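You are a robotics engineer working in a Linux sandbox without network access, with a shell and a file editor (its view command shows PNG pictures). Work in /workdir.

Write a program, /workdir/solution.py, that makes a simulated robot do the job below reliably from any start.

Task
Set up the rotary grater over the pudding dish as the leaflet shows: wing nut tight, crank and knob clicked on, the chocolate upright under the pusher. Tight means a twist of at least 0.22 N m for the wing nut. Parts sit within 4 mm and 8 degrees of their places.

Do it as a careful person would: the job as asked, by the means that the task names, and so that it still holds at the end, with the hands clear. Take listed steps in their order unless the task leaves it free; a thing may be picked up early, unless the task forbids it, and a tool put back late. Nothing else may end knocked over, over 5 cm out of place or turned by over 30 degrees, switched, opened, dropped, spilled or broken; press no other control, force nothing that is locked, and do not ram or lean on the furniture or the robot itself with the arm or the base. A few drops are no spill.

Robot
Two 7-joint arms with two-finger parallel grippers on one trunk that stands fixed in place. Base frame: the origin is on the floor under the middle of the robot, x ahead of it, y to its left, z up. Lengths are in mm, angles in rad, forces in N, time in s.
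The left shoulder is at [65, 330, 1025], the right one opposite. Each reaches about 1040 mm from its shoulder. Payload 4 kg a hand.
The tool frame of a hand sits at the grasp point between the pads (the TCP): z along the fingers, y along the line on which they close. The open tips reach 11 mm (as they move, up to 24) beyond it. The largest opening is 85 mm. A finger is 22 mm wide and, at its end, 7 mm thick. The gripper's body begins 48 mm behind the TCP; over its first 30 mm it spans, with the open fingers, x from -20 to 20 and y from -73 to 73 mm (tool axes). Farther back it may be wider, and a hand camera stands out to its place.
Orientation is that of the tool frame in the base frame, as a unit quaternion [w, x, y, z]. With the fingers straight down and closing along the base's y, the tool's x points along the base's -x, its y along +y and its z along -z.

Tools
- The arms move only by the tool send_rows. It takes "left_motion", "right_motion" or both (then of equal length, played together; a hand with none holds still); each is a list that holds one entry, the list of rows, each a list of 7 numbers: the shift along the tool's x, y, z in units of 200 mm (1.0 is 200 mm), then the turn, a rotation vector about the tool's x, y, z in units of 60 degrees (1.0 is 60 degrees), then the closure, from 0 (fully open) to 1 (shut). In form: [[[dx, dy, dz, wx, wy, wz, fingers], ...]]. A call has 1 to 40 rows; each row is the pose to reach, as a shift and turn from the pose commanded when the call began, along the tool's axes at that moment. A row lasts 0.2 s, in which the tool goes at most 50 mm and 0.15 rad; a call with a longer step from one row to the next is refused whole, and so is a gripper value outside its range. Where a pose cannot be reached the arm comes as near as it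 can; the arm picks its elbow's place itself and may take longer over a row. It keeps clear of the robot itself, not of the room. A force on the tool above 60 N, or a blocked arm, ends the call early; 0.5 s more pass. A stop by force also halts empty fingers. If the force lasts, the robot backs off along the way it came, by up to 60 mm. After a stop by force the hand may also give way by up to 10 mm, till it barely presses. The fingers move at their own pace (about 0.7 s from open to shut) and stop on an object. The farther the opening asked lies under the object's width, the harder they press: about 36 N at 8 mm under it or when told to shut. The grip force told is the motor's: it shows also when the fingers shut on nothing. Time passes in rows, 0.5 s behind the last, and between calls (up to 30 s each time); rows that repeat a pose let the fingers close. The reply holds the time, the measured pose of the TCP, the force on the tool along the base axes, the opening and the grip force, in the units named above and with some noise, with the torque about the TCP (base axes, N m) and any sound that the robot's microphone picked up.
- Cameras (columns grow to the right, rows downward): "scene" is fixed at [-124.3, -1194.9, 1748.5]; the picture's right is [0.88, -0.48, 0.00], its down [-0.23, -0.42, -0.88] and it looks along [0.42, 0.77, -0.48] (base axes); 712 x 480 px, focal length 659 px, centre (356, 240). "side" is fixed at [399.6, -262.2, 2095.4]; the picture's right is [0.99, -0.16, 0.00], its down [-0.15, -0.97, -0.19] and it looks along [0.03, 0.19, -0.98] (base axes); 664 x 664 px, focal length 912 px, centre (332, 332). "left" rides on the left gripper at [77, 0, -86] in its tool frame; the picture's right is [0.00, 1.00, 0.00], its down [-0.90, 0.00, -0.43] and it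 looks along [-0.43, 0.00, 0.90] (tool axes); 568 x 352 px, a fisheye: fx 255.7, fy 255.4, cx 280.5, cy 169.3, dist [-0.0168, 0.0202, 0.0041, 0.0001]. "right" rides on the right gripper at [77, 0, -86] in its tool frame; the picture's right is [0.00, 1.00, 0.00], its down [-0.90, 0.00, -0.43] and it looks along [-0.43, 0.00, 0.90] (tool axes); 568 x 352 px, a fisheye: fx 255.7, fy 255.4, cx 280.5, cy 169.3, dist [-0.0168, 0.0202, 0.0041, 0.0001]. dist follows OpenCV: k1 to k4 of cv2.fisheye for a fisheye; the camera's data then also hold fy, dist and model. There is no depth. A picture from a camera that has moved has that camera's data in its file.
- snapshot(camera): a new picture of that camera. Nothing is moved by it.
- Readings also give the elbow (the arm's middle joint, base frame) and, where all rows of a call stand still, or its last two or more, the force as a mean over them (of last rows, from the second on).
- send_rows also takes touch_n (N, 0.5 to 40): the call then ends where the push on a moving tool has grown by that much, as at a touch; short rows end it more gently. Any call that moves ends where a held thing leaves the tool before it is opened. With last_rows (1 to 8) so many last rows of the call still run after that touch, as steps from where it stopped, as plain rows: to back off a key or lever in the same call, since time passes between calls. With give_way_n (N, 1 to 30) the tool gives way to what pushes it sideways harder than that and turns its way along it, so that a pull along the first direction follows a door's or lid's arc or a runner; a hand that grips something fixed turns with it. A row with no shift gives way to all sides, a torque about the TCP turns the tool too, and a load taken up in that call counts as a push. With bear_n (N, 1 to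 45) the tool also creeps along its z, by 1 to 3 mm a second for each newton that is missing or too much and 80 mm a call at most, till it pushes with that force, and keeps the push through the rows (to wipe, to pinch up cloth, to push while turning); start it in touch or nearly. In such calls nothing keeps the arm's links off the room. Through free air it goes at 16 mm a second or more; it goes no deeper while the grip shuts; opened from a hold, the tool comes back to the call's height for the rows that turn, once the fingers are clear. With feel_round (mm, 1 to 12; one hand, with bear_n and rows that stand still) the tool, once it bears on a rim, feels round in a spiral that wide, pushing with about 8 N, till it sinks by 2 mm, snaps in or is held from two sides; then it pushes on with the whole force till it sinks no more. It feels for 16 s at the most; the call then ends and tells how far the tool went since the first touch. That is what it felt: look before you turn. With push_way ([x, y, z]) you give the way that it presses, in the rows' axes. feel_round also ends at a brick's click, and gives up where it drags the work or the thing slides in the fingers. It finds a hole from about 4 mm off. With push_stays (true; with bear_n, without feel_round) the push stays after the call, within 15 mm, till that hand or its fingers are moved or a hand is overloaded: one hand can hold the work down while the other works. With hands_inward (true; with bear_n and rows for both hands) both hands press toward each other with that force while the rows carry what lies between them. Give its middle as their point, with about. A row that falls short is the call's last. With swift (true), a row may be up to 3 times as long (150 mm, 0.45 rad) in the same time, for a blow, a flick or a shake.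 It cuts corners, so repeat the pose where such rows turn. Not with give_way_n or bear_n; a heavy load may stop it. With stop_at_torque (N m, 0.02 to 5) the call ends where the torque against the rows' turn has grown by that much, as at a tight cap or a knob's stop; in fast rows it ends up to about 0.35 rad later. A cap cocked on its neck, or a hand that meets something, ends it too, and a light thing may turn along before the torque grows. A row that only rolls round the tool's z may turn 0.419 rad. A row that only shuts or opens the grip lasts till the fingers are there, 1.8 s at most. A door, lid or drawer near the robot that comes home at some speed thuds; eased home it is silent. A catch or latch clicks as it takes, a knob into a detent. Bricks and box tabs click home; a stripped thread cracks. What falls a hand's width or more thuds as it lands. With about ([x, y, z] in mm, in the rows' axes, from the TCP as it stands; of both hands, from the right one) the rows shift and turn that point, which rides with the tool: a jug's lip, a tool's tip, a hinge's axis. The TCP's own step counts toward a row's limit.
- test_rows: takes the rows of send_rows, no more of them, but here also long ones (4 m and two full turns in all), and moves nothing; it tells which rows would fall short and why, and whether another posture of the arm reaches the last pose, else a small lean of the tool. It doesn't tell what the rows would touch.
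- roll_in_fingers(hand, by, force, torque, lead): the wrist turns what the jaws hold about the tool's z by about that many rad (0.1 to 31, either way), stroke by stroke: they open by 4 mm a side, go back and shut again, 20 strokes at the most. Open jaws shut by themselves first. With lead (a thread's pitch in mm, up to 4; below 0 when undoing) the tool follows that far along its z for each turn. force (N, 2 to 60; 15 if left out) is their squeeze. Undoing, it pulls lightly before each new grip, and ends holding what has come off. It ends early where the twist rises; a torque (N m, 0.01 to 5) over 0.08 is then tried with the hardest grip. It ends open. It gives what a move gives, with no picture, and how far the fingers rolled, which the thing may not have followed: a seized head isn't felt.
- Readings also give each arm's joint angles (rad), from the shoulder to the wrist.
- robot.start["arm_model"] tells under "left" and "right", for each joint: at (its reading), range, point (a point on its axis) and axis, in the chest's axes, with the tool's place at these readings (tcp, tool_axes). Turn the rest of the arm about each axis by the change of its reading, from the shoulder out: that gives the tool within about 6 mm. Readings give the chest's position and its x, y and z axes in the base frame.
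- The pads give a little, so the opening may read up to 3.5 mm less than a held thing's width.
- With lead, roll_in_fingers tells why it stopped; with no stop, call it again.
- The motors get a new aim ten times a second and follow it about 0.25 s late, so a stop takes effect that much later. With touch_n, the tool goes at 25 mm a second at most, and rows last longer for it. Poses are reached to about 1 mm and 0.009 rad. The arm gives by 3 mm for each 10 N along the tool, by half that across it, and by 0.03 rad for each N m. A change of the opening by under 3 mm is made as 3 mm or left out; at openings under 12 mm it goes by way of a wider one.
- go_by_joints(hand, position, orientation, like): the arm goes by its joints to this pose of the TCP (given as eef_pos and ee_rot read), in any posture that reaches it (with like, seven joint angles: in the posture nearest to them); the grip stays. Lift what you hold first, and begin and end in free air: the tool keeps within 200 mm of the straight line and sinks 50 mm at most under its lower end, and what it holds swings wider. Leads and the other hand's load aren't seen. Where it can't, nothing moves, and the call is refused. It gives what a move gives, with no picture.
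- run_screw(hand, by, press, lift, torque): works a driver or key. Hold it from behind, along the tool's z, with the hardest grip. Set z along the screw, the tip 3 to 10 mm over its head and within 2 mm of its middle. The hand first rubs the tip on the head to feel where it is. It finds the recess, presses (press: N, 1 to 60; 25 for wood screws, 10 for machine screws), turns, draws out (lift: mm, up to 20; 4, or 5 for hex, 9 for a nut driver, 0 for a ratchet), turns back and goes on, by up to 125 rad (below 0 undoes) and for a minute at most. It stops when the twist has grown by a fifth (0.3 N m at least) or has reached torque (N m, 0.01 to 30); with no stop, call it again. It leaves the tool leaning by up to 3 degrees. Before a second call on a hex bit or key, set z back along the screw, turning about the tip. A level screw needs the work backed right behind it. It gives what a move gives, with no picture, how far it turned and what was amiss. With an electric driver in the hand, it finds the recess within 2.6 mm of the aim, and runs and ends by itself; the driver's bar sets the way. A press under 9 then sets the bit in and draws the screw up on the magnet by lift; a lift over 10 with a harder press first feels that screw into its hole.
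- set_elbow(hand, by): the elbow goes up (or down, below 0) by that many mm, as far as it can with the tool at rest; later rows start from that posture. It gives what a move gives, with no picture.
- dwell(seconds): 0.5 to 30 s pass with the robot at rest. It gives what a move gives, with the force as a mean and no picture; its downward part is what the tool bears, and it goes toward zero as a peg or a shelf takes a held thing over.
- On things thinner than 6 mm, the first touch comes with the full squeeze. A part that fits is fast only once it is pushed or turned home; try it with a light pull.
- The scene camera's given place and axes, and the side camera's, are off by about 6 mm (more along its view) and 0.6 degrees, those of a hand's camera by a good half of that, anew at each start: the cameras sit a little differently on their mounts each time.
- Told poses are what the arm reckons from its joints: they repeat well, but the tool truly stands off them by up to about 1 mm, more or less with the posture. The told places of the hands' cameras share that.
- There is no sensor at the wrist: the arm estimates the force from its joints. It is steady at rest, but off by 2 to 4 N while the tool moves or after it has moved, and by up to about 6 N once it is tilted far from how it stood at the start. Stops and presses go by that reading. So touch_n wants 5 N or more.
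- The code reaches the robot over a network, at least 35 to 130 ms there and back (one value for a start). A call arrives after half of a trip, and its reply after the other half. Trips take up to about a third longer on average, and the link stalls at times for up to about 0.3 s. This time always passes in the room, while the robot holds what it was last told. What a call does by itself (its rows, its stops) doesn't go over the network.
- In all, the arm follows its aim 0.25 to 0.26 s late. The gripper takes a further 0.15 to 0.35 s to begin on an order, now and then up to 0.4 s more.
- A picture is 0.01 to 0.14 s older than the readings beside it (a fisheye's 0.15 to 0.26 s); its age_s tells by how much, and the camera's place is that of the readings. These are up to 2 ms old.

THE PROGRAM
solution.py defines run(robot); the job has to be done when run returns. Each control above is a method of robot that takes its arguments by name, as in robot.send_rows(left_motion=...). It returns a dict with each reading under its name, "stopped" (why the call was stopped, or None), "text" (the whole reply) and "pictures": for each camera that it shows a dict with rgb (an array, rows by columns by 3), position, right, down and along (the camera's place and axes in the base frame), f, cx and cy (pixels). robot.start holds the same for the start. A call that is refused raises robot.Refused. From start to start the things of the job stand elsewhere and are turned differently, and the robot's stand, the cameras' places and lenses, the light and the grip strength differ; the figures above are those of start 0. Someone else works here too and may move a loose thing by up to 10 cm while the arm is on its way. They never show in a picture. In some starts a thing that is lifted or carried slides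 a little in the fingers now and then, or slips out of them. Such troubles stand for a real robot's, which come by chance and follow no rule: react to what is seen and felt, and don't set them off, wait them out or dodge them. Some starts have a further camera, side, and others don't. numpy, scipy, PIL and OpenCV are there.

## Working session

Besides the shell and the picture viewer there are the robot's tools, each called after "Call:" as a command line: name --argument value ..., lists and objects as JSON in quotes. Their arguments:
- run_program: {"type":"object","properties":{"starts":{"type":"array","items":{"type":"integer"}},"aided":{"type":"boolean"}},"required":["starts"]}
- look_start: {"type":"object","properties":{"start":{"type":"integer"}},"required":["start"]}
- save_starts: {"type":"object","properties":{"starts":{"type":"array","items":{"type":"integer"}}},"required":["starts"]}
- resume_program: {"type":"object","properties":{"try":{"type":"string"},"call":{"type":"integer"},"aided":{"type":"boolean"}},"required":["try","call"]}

Start 0 reads:
clock: 0.0
left_eef_pos: [354.8, 124.7, 1167.9]
left_ee_rot: [0.001, 0.002, 1.0, 0.0]
left_contact_force: [0.0, 0.0, 0.0]
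left_moment: [0.0, 0.0, 0.0]
left_opening: 85.1
left_grip_force: 0.1
left_joint angles: [1.641, 0.565, 1.899, 1.379, -0.567, 1.906, -3.033]
left_elbow: [58.2, 98.9, 1377.0]
right_eef_pos: [304.4, -220.6, 1225.7]
right_ee_rot: [0.0, 0.0, 1.0, 0.0]
right_contact_force: [0.0, 0.0, 0.0]
right_moment: [0.0, 0.0, 0.0]
right_opening: 85.1
right_grip_force: 0.1
right_joint angles: [1.346, -0.145, 0.759, 1.375, 0.103, 1.871, 2.58]
right_elbow: [54.1, -386.2, 1442.0]
chest position: [0.1, 0.0, 1024.7]
chest axes: [[1.0, -0.0002, 0.0], [0.0002, 1.0, 0.0], [0.0, 0.0, 1.0]]
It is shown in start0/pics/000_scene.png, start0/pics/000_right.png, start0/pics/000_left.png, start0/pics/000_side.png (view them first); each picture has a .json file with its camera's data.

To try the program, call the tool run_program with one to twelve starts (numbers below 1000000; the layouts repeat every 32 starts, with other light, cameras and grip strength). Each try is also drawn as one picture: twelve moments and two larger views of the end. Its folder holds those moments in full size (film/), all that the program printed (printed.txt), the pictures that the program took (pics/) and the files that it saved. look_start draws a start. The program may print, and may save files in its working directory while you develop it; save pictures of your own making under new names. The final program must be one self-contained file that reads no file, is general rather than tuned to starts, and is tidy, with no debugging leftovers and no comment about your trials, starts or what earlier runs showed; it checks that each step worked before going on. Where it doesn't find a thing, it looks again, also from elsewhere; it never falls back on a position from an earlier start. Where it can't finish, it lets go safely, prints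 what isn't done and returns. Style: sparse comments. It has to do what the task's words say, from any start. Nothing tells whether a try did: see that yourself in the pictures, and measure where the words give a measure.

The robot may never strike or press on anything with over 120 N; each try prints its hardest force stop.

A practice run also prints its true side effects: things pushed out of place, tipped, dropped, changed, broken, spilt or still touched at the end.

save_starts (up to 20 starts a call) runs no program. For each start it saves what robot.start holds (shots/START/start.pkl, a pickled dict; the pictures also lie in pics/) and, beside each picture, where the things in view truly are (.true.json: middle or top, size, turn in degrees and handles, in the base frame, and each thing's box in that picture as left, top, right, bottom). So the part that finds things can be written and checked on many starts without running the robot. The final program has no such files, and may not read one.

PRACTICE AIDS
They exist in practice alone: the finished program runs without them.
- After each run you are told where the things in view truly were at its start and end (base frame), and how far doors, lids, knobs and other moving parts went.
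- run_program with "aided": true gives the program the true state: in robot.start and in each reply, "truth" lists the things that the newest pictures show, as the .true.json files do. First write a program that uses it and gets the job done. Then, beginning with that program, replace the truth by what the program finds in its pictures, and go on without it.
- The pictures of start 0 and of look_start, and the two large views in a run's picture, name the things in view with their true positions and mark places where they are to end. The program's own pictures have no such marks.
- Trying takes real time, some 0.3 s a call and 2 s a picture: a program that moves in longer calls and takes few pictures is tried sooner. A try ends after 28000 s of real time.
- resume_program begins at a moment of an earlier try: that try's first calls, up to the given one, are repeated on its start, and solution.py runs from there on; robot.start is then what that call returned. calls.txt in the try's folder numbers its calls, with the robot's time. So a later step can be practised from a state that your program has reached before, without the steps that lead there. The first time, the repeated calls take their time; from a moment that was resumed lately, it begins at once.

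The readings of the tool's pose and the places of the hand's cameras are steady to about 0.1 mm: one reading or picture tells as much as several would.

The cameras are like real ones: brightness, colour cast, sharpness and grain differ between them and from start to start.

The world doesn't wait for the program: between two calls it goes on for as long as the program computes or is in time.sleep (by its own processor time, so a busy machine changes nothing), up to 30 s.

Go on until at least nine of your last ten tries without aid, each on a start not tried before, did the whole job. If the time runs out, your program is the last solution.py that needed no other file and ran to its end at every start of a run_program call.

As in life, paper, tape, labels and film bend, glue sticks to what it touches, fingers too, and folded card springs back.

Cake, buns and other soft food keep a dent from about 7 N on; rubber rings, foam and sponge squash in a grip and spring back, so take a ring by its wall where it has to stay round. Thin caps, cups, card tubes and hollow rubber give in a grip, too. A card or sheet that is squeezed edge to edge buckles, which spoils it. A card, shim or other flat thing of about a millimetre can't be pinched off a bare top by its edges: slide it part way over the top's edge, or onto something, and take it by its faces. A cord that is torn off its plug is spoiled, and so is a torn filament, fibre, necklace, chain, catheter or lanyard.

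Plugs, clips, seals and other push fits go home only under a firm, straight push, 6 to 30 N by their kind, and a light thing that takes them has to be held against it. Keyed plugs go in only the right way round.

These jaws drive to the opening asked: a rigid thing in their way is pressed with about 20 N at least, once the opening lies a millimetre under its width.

```bash
cd /workdir; ls -laR . | head -50; cat start0/pics/*.json
```

```text
.:
total 16
drwxr-xr-x  4 agent agent 4096 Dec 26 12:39 .
drwxr-xr-x 22 root  root  4096 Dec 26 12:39 ..
drwxr-xr-x  2 agent agent 4096 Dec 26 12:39 pics
drwxr-xr-x  3 agent agent 4096 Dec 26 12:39 start0

./pics:
total 8
drwxr-xr-x 2 agent agent 4096 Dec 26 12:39 .
drwxr-xr-x 4 agent agent 4096 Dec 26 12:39 ..

./start0:
total 12
drwxr-xr-x 3 agent agent 4096 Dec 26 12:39 .
drwxr-xr-x 4 agent agent 4096 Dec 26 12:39 ..
drwxr-xr-x 2 agent agent 4096 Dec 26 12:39 pics

./start0/pics:
total 1900
drwxr-xr-x 2 agent agent   4096 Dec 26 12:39 .
drwxr-xr-x 3 agent agent   4096 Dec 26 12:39 ..
-rw-r--r-- 1 agent agent    270 Jan  1  1970 000_left.json
-rw-r--r-- 1 agent agent 276337 Jan  1  1970 000_left.png
-rw-r--r-- 1 agent agent    271 Jan  1  1970 000_right.json
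-rw-r--r-- 1 agent agent 282420 Jan  1  1970 000_right.png
-rw-r--r-- 1 agent agent    199 Jan  1  1970 000_scene.json
-rw-r--r-- 1 agent agent 619202 Jan  1  1970 000_scene.png
-rw-r--r-- 1 agent agent    197 Jan  1  1970 000_side.json
-rw-r--r-- 1 agent agent 733708 Jan  1  1970 000_side.png
{"position": [278.6, 125.2, 1253.6], "right": [0.003, 1.0, -0.0012], "down": [0.9026, -0.0022, 0.4305], "along": [0.4305, -0.0023, -0.9026], "f": 255.7, "cx": 280.5, "cy": 169.3, "fy": 255.4, "dist": [-0.0168, 0.0202, 0.0041, 0.0001], "model": "fisheye", "age_s": 0.221}{"position": [227.5, -221.0, 1312.2], "right": [-0.0006, 1.0, -0.0002], "down": [0.9033, 0.0006, 0.4291], "along": [0.4291, 0.0001, -0.9033], "f": 255.7, "cx": 280.5, "cy": 169.3, "fy": 255.4, "dist": [-0.0168, 0.0202, 0.0041, 0.0001], "model": "fisheye", "age_s": 0.206}{"position": [-124.3, -1194.9, 1748.5], "right": [0.8793, -0.4763, 0.0], "down": [-0.2278, -0.4205, -0.8782], "along": [0.4183, 0.7722, -0.4783], "f": 659.4, "cx": 356.0, "cy": 240.0, "age_s": 0.107}{"position": [399.6, -262.2, 2095.4], "right": [0.9876, -0.1569, 0.0], "down": [-0.1539, -0.9687, -0.1946], "along": [0.0305, 0.1922, -0.9809], "f": 912.2, "cx": 332.0, "cy": 332.0, "age_s": 0.124}
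```

View /workdir/start0/pics/000_scene.png

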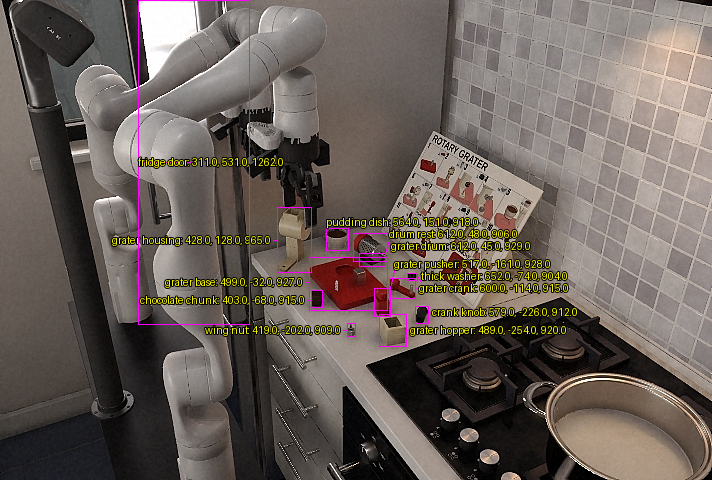

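View /workdir/start0/pics/000_right.png

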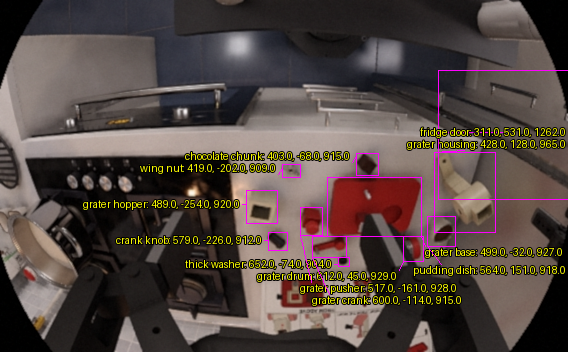

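View /workdir/start0/pics/000_left.png

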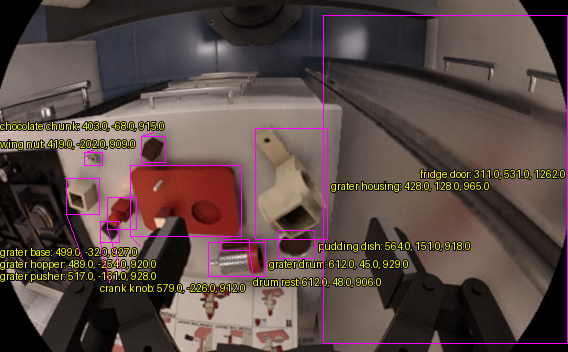

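View /workdir/start0/pics/000_side.png

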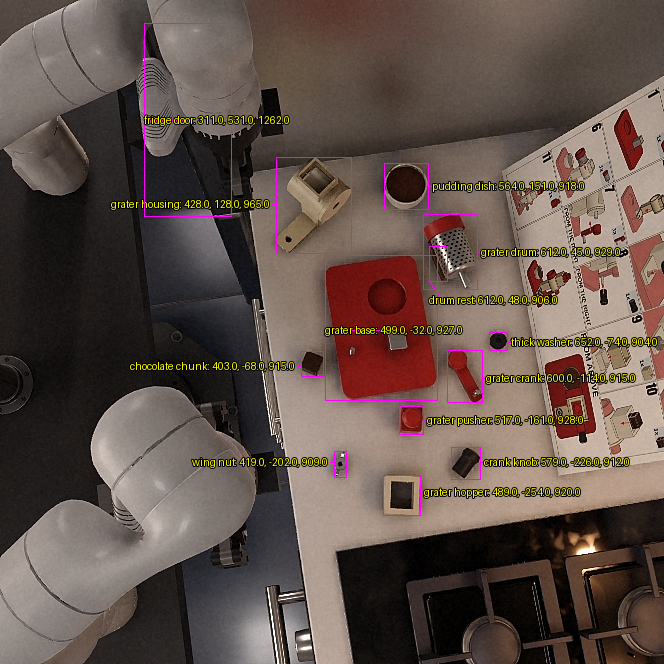

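Call:
save_starts --starts '[0,1,2,3,4,5,6,7,8,9,10,11,12,13,14,15]'

```text
shots/0: start.pkl, pics/000_scene.true.json, pics/000_right.true.json, pics/000_left.true.json, pics/000_side.true.json
shots/1: start.pkl, pics/000_scene.true.json, pics/000_right.true.json, pics/000_left.true.json, pics/000_side.true.json
shots/2: start.pkl, pics/000_scene.true.json, pics/000_right.true.json, pics/000_left.true.json, pics/000_side.true.json
shots/3: start.pkl, pics/000_scene.true.json, pics/000_right.true.json, pics/000_left.true.json, pics/000_side.true.json
shots/4: start.pkl, pics/000_scene.true.json, pics/000_right.true.json, pics/000_left.true.json, pics/000_side.true.json
shots/5: start.pkl, pics/000_scene.true.json, pics/000_right.true.json, pics/000_left.true.json, pics/000_side.true.json
shots/6: start.pkl, pics/000_scene.true.json, pics/000_right.true.json, pics/000_left.true.json, pics/000_side.true.json
shots/7: start.pkl, pics/000_scene.true.json, pics/000_right.true.json, pics/000_left.true.json, pics/000_side.true.json
shots/8: start.pkl, pics/000_scene.true.json, pics/000_right.true.json, pics/000_left.true.json, pics/000_side.true.json
shots/9: start.pkl, pics/000_scene.true.json, pics/000_right.true.json, pics/000_left.true.json, pics/000_side.true.json
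shots/10: start.pkl, pics/000_scene.true.json, pics/000_right.true.json, pics/000_left.true.json, pics/000_side.true.json
shots/11: start.pkl, pics/000_scene.true.json, pics/000_right.true.json, pics/000_left.true.json, pics/000_side.true.json
shots/12: start.pkl, pics/000_scene.true.json, pics/000_right.true.json, pics/000_left.true.json, pics/000_side.true.json
shots/13: start.pkl, pics/000_scene.true.json, pics/000_right.true.json, pics/000_left.true.json, pics/000_side.true.json
shots/14: start.pkl, pics/000_scene.true.json, pics/000_right.true.json, pics/000_left.true.json, pics/000_side.true.json
shots/15: start.pkl, pics/000_scene.true.json, pics/000_right.true.json, pics/000_left.true.json, pics/000_side.true.json
```

```bash
cd /workdir; nproc; free -g; python3 -V; python3 -c "import cv2, scipy, numpy; print(cv2.__version__, scipy.__version__, numpy.__version__)"; pip list 2>/dev/null | head -60; which gcc g++ cc
```

```text
2
               total        used        free      shared  buff/cache   available
Mem:               3           0           3           0           0           3
Swap:              0           0           0
Python 3.13.15
4.12.0 1.16.1 2.3.5which: no gcc in (/usr/local/sbin:/usr/local/bin:/usr/sbin:/usr/bin:/sbin:/bin)
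which: no g++ in (/usr/local/sbin:/usr/local/bin:/usr/sbin:/usr/bin:/sbin:/bin)
which: no cc in (/usr/local/sbin:/usr/local/bin:/usr/sbin:/usr/bin:/sbin:/bin)
```

Call:
save_starts --starts '[16,17,18,19,20,21,22,23,24,25,26,27,28,29,30,31]'

```text
shots/16: start.pkl, pics/000_scene.true.json, pics/000_right.true.json, pics/000_left.true.json, pics/000_side.true.json
shots/17: start.pkl, pics/000_scene.true.json, pics/000_right.true.json, pics/000_left.true.json, pics/000_side.true.json
shots/18: start.pkl, pics/000_scene.true.json, pics/000_right.true.json, pics/000_left.true.json, pics/000_side.true.json
shots/19: start.pkl, pics/000_scene.true.json, pics/000_right.true.json, pics/000_left.true.json, pics/000_side.true.json
shots/20: start.pkl, pics/000_scene.true.json, pics/000_right.true.json, pics/000_left.true.json, pics/000_side.true.json
shots/21: start.pkl, pics/000_scene.true.json, pics/000_right.true.json, pics/000_left.true.json, pics/000_side.true.json
shots/22: start.pkl, pics/000_scene.true.json, pics/000_right.true.json, pics/000_left.true.json, pics/000_side.true.json
shots/23: start.pkl, pics/000_scene.true.json, pics/000_right.true.json, pics/000_left.true.json, pics/000_side.true.json
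shots/24: start.pkl, pics/000_scene.true.json, pics/000_right.true.json, pics/000_left.true.json, pics/000_side.true.json
shots/25: start.pkl, pics/000_scene.true.json, pics/000_right.true.json, pics/000_left.true.json, pics/000_side.true.json
shots/26: start.pkl, pics/000_scene.true.json, pics/000_right.true.json, pics/000_left.true.json, pics/000_side.true.json
shots/27: start.pkl, pics/000_scene.true.json, pics/000_right.true.json, pics/000_left.true.json, pics/000_side.true.json
shots/28: start.pkl, pics/000_scene.true.json, pics/000_right.true.json, pics/000_left.true.json, pics/000_side.true.json
shots/29: start.pkl, pics/000_scene.true.json, pics/000_right.true.json, pics/000_left.true.json, pics/000_side.true.json
shots/30: start.pkl, pics/000_scene.true.json, pics/000_right.true.json, pics/000_left.true.json, pics/000_side.true.json
shots/31: start.pkl, pics/000_scene.true.json, pics/000_right.true.json, pics/000_left.true.json, pics/000_side.true.json
```

```bash
cd /workdir; ls shots/0 shots/0/pics; cat shots/0/pics/000_side.true.json; python3 -c "
import pickle
d=pickle.load(open('shots/0/start.pkl','rb'))
for k,v in d.items():
    if k=='pictures':
        for c,p in v.items(): print(c,{a:(b if a!='rgb' else b.shape) for a,b in p.items()})
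    else: print(k,repr(v))
"
```

```text
shots/0:
pics
start.pkl

shots/0/pics:
000_left.json
000_left.png
000_left.true.json
000_right.json
000_right.png
000_right.true.json
000_scene.json
000_scene.png
000_scene.true.json
000_side.json
000_side.png
000_side.true.json
{"time_s": 0.0, "things": [{"name": "grater base", "centre": [499.0, -32.0, 927.0], "size": [180.0, 124.0, 54.0], "yaw": -90.0, "tilt": 0, "foot_top_z": [900.0, 954.0], "box": [325, 255, 437, 400]}, {"name": "grater housing", "centre": [428.0, 128.0, 965.0], "size": [61.0, 100.0, 130.0], "yaw": -53.0, "tilt": 0, "foot_top_z": [900.0, 1030.0], "box": [276, 157, 351, 253]}, {"name": "thick washer", "centre": [652.0, -74.0, 904.0], "size": [22.0, 21.0, 8.0], "yaw": -180.0, "tilt": 0, "foot_top_z": [900.0, 908.0], "box": [489, 332, 507, 350]}, {"name": "pudding dish", "centre": [564.0, 151.0, 918.0], "size": [58.0, 58.0, 37.0], "yaw": -103.0, "tilt": 0, "foot_top_z": [900.0, 937.0], "box": [384, 163, 428, 209]}, {"name": "grater drum", "centre": [612.0, 45.0, 929.0], "size": [53.0, 53.0, 96.0], "yaw": -87.0, "tilt": 90, "foot_top_z": [902.0, 955.0], "box": [423, 214, 477, 289]}, {"name": "grater hopper", "centre": [489.0, -254.0, 920.0], "size": [47.0, 42.0, 40.0], "yaw": -102.0, "tilt": 0, "foot_top_z": [900.0, 940.0], "box": [383, 475, 420, 515]}, {"name": "chocolate chunk", "centre": [403.0, -68.0, 915.0], "size": [23.0, 23.0, 30.0], "yaw": -31.0, "tilt": 0, "foot_top_z": [900.0, 930.0], "box": [301, 351, 323, 376]}, {"name": "grater pusher", "centre": [517.0, -161.0, 928.0], "size": [32.0, 27.0, 56.0], "yaw": -103.0, "tilt": 0, "foot_top_z": [900.0, 956.0], "box": [399, 406, 423, 434]}, {"name": "wing nut", "centre": [419.0, -202.0, 909.0], "size": [34.0, 16.0, 19.0], "yaw": -116.0, "tilt": 0, "foot_top_z":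 [900.0, 919.0], "box": [334, 451, 346, 477]}, {"name": "grater crank", "centre": [600.0, -114.0, 915.0], "size": [72.0, 25.0, 30.0], "yaw": -72.0, "tilt": 0, "foot_top_z": [900.0, 930.0], "box": [447, 350, 482, 402]}, {"name": "crank knob", "centre": [579.0, -226.0, 912.0], "size": [25.0, 25.0, 36.0], "yaw": -137.0, "tilt": 86, "foot_top_z": [898.0, 926.0], "box": [451, 447, 480, 479]}, {"name": "drum rest", "centre": [612.0, 48.0, 906.0], "size": [48.0, 48.0, 13.0], "yaw": -79.0, "tilt": 0, "foot_top_z": [900.0, 913.0], "box": [429, 246, 447, 281]}, {"name": "fridge door", "centre": [311.0, 531.0, 1262.0], "handles": [[230.0, 785.0, 924.0]], "moves": "turns", "axis": [0.0, 0.0, 1.0], "pivot": [300.0, 242.0, 1265.0], "now": 0.0, "shut_open": [0.0, 112.0], "box": [144, 23, 231, 216]}]}stopped None
text 'clock: 0.0\nleft_eef_pos: [354.8, 124.7, 1167.9]\nleft_ee_rot: [0.001, 0.002, 1.0, 0.0]\nleft_contact_force: [0.0, 0.0, 0.0]\nleft_moment: [0.0, 0.0, 0.0]\nleft_opening: 85.1\nleft_grip_force: 0.1\nleft_joint angles: [1.641, 0.565, 1.899, 1.379, -0.567, 1.906, -3.033]\nleft_elbow: [58.2, 98.9, 1377.0]\nright_eef_pos: [304.4, -220.6, 1225.7]\nright_ee_rot: [0.0, 0.0, 1.0, 0.0]\nright_contact_force: [0.0, 0.0, 0.0]\nright_moment: [0.0, 0.0, 0.0]\nright_opening: 85.1\nright_grip_force: 0.1\nright_joint angles: [1.346, -0.145, 0.759, 1.375, 0.103, 1.871, 2.58]\nright_elbow: [54.1, -386.2, 1442.0]\nchest position: [0.1, 0.0, 1024.7]\nchest axes: [[1.0, -0.0002, 0.0], [0.0002, 1.0, 0.0], [0.0, 0.0, 1.0]]'
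clock 0.0
left_eef_pos [354.8, 124.7, 1167.9]
left_ee_rot [0.001, 0.002, 1.0, 0.0]
left_contact_force [0.0, 0.0, 0.0]
left_moment [0.0, 0.0, 0.0]
left_opening 85.1
left_grip_force 0.1
left_joint angles [1.641, 0.565, 1.899, 1.379, -0.567, 1.906, -3.033]
left_elbow [58.2, 98.9, 1377.0]
right_eef_pos [304.4, -220.6, 1225.7]
right_ee_rot [0.0, 0.0, 1.0, 0.0]
right_contact_force [0.0, 0.0, 0.0]
right_moment [0.0, 0.0, 0.0]
right_opening 85.1
right_grip_force 0.1
right_joint angles [1.346, -0.145, 0.759, 1.375, 0.103, 1.871, 2.58]
right_elbow [54.1, -386.2, 1442.0]
chest position [0.1, 0.0, 1024.7]
chest axes [[1.0, -0.0002, 0.0], [0.0002, 1.0, 0.0], [0.0, 0.0, 1.0]]
scene {'position': array([ -124.3, -1194.9,  1748.5]), 'right': array([ 0.8793, -0.4763,  0.    ]), 'down': array([-0.2278, -0.4205, -0.8782]), 'along': array([ 0.4183,  0.7722, -0.4783]), 'f': 659.4, 'cx': 356.0, 'cy': 240.0, 'age_s': 0.107, 'rgb': (480, 712, 3)}
right {'position': array([ 227.5, -221. , 1312.2]), 'right': array([-6.e-04,  1.e+00, -2.e-04]), 'down': array([9.033e-01, 6.000e-04, 4.291e-01]), 'along': array([ 4.291e-01,  1.000e-04, -9.033e-01]), 'f': 255.7, 'cx': 280.5, 'cy': 169.3, 'fy': 255.4, 'dist': array([-0.0168,  0.0202,  0.0041,  0.0001]), 'model': 'fisheye', 'age_s': 0.206, 'rgb': (352, 568, 3)}
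left {'position': array([ 278.6,  125.2, 1253.6]), 'right': array([ 0.003 ,  1.    , -0.0012]), 'down': array([ 0.9026, -0.0022,  0.4305]), 'along': array([ 0.4305, -0.0023, -0.9026]), 'f': 255.7, 'cx': 280.5, 'cy': 169.3, 'fy': 255.4, 'dist': array([-0.0168,  0.0202,  0.0041,  0.0001]), 'model': 'fisheye', 'age_s': 0.221, 'rgb': (352, 568, 3)}
side {'position': array([ 399.6, -262.2, 2095.4]), 'right': array([ 0.9876, -0.1569,  0.    ]), 'down': array([-0.1539, -0.9687, -0.1946]), 'along': array([ 0.0305,  0.1922, -0.9809]), 'f': 912.2, 'cx': 332.0, 'cy': 332.0, 'age_s': 0.124, 'rgb': (664, 664, 3)}
arm_model {'left': {'at': [1.64131, 0.56461, 1.89892, 1.37898, -0.56741, 1.90625, -3.03268], 'range': [[-3.05433, 3.05433], [-2.19911, 2.19911], [-3.05433, 3.05433], [0.03491, 2.53073], [-3.05433, 3.05433], [-2.04204, 2.04204], [-3.05433, 3.05433]], 'point': [[60.0, 330.0, -128.4], [65.4, 329.6, 0.0], [63.8, 216.9, 177.7], [57.6, 99.3, 352.2], [254.9, 114.8, 417.8], [354.3, 125.2, 452.8], [354.6, 124.9, 285.4]], 'axis': [[0.0, 0.0, -1.0], [0.9975, -0.0704, 0.0], [-0.0377, -0.5338, 0.8448], [-0.2652, 0.8204, 0.5066], [0.9386, 0.0994, 0.3303], [-0.105, 0.9945, -0.0009], [0.0012, -0.0008, -1.0]], 'slides': [False, False, False, False, False, False, False], 'tcp': [354.7, 124.8, 143.3], 'tool_axes': [[-1.0, 0.0038, -0.0012], [0.0038, 1.0, -0.0008], [0.0012, -0.0008, -1.0]]}, 'right': {'at': [1.34635, -0.14416, 0.75852, 1.37445, 0.10332, 1.87099, 2.57907], 'range': [[-3.05433, 3.05433], [-2.19911, 2.19911], [-3.05433, 3.05433], [0.03491, 2.53073], [-3.05433, 3.05433], [-2.04204, 2.04204], [-3.05433, 3.05433]], 'point': [[60.0, -330.0, -128.4], [65.2, -331.2, 0.0], [64.7, -362.1, 208.2], [54.5, -386.3, 417.0], [219.4, -274.9, 479.2], [304.9, -220.8, 510.5], [304.7, -220.6, 343.0]],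 'axis': [[0.0, 0.0, 1.0], [-0.9749, 0.2225, 0.0], [0.032, 0.1401, -0.9896], [-0.5562, 0.8252, 0.0989], [-0.8083, -0.5094, -0.2954], [-0.5333, 0.846, 0.0003], [0.0005, 0.0, 1.0]], 'slides': [False, False, False, False, False, False, False], 'tcp': [304.7, -220.6, 201.0], 'tool_axes': [[-1.0, 0.0, 0.0005], [0.0, 1.0, 0.0], [-0.0005, 0.0, -1.0]]}}
```

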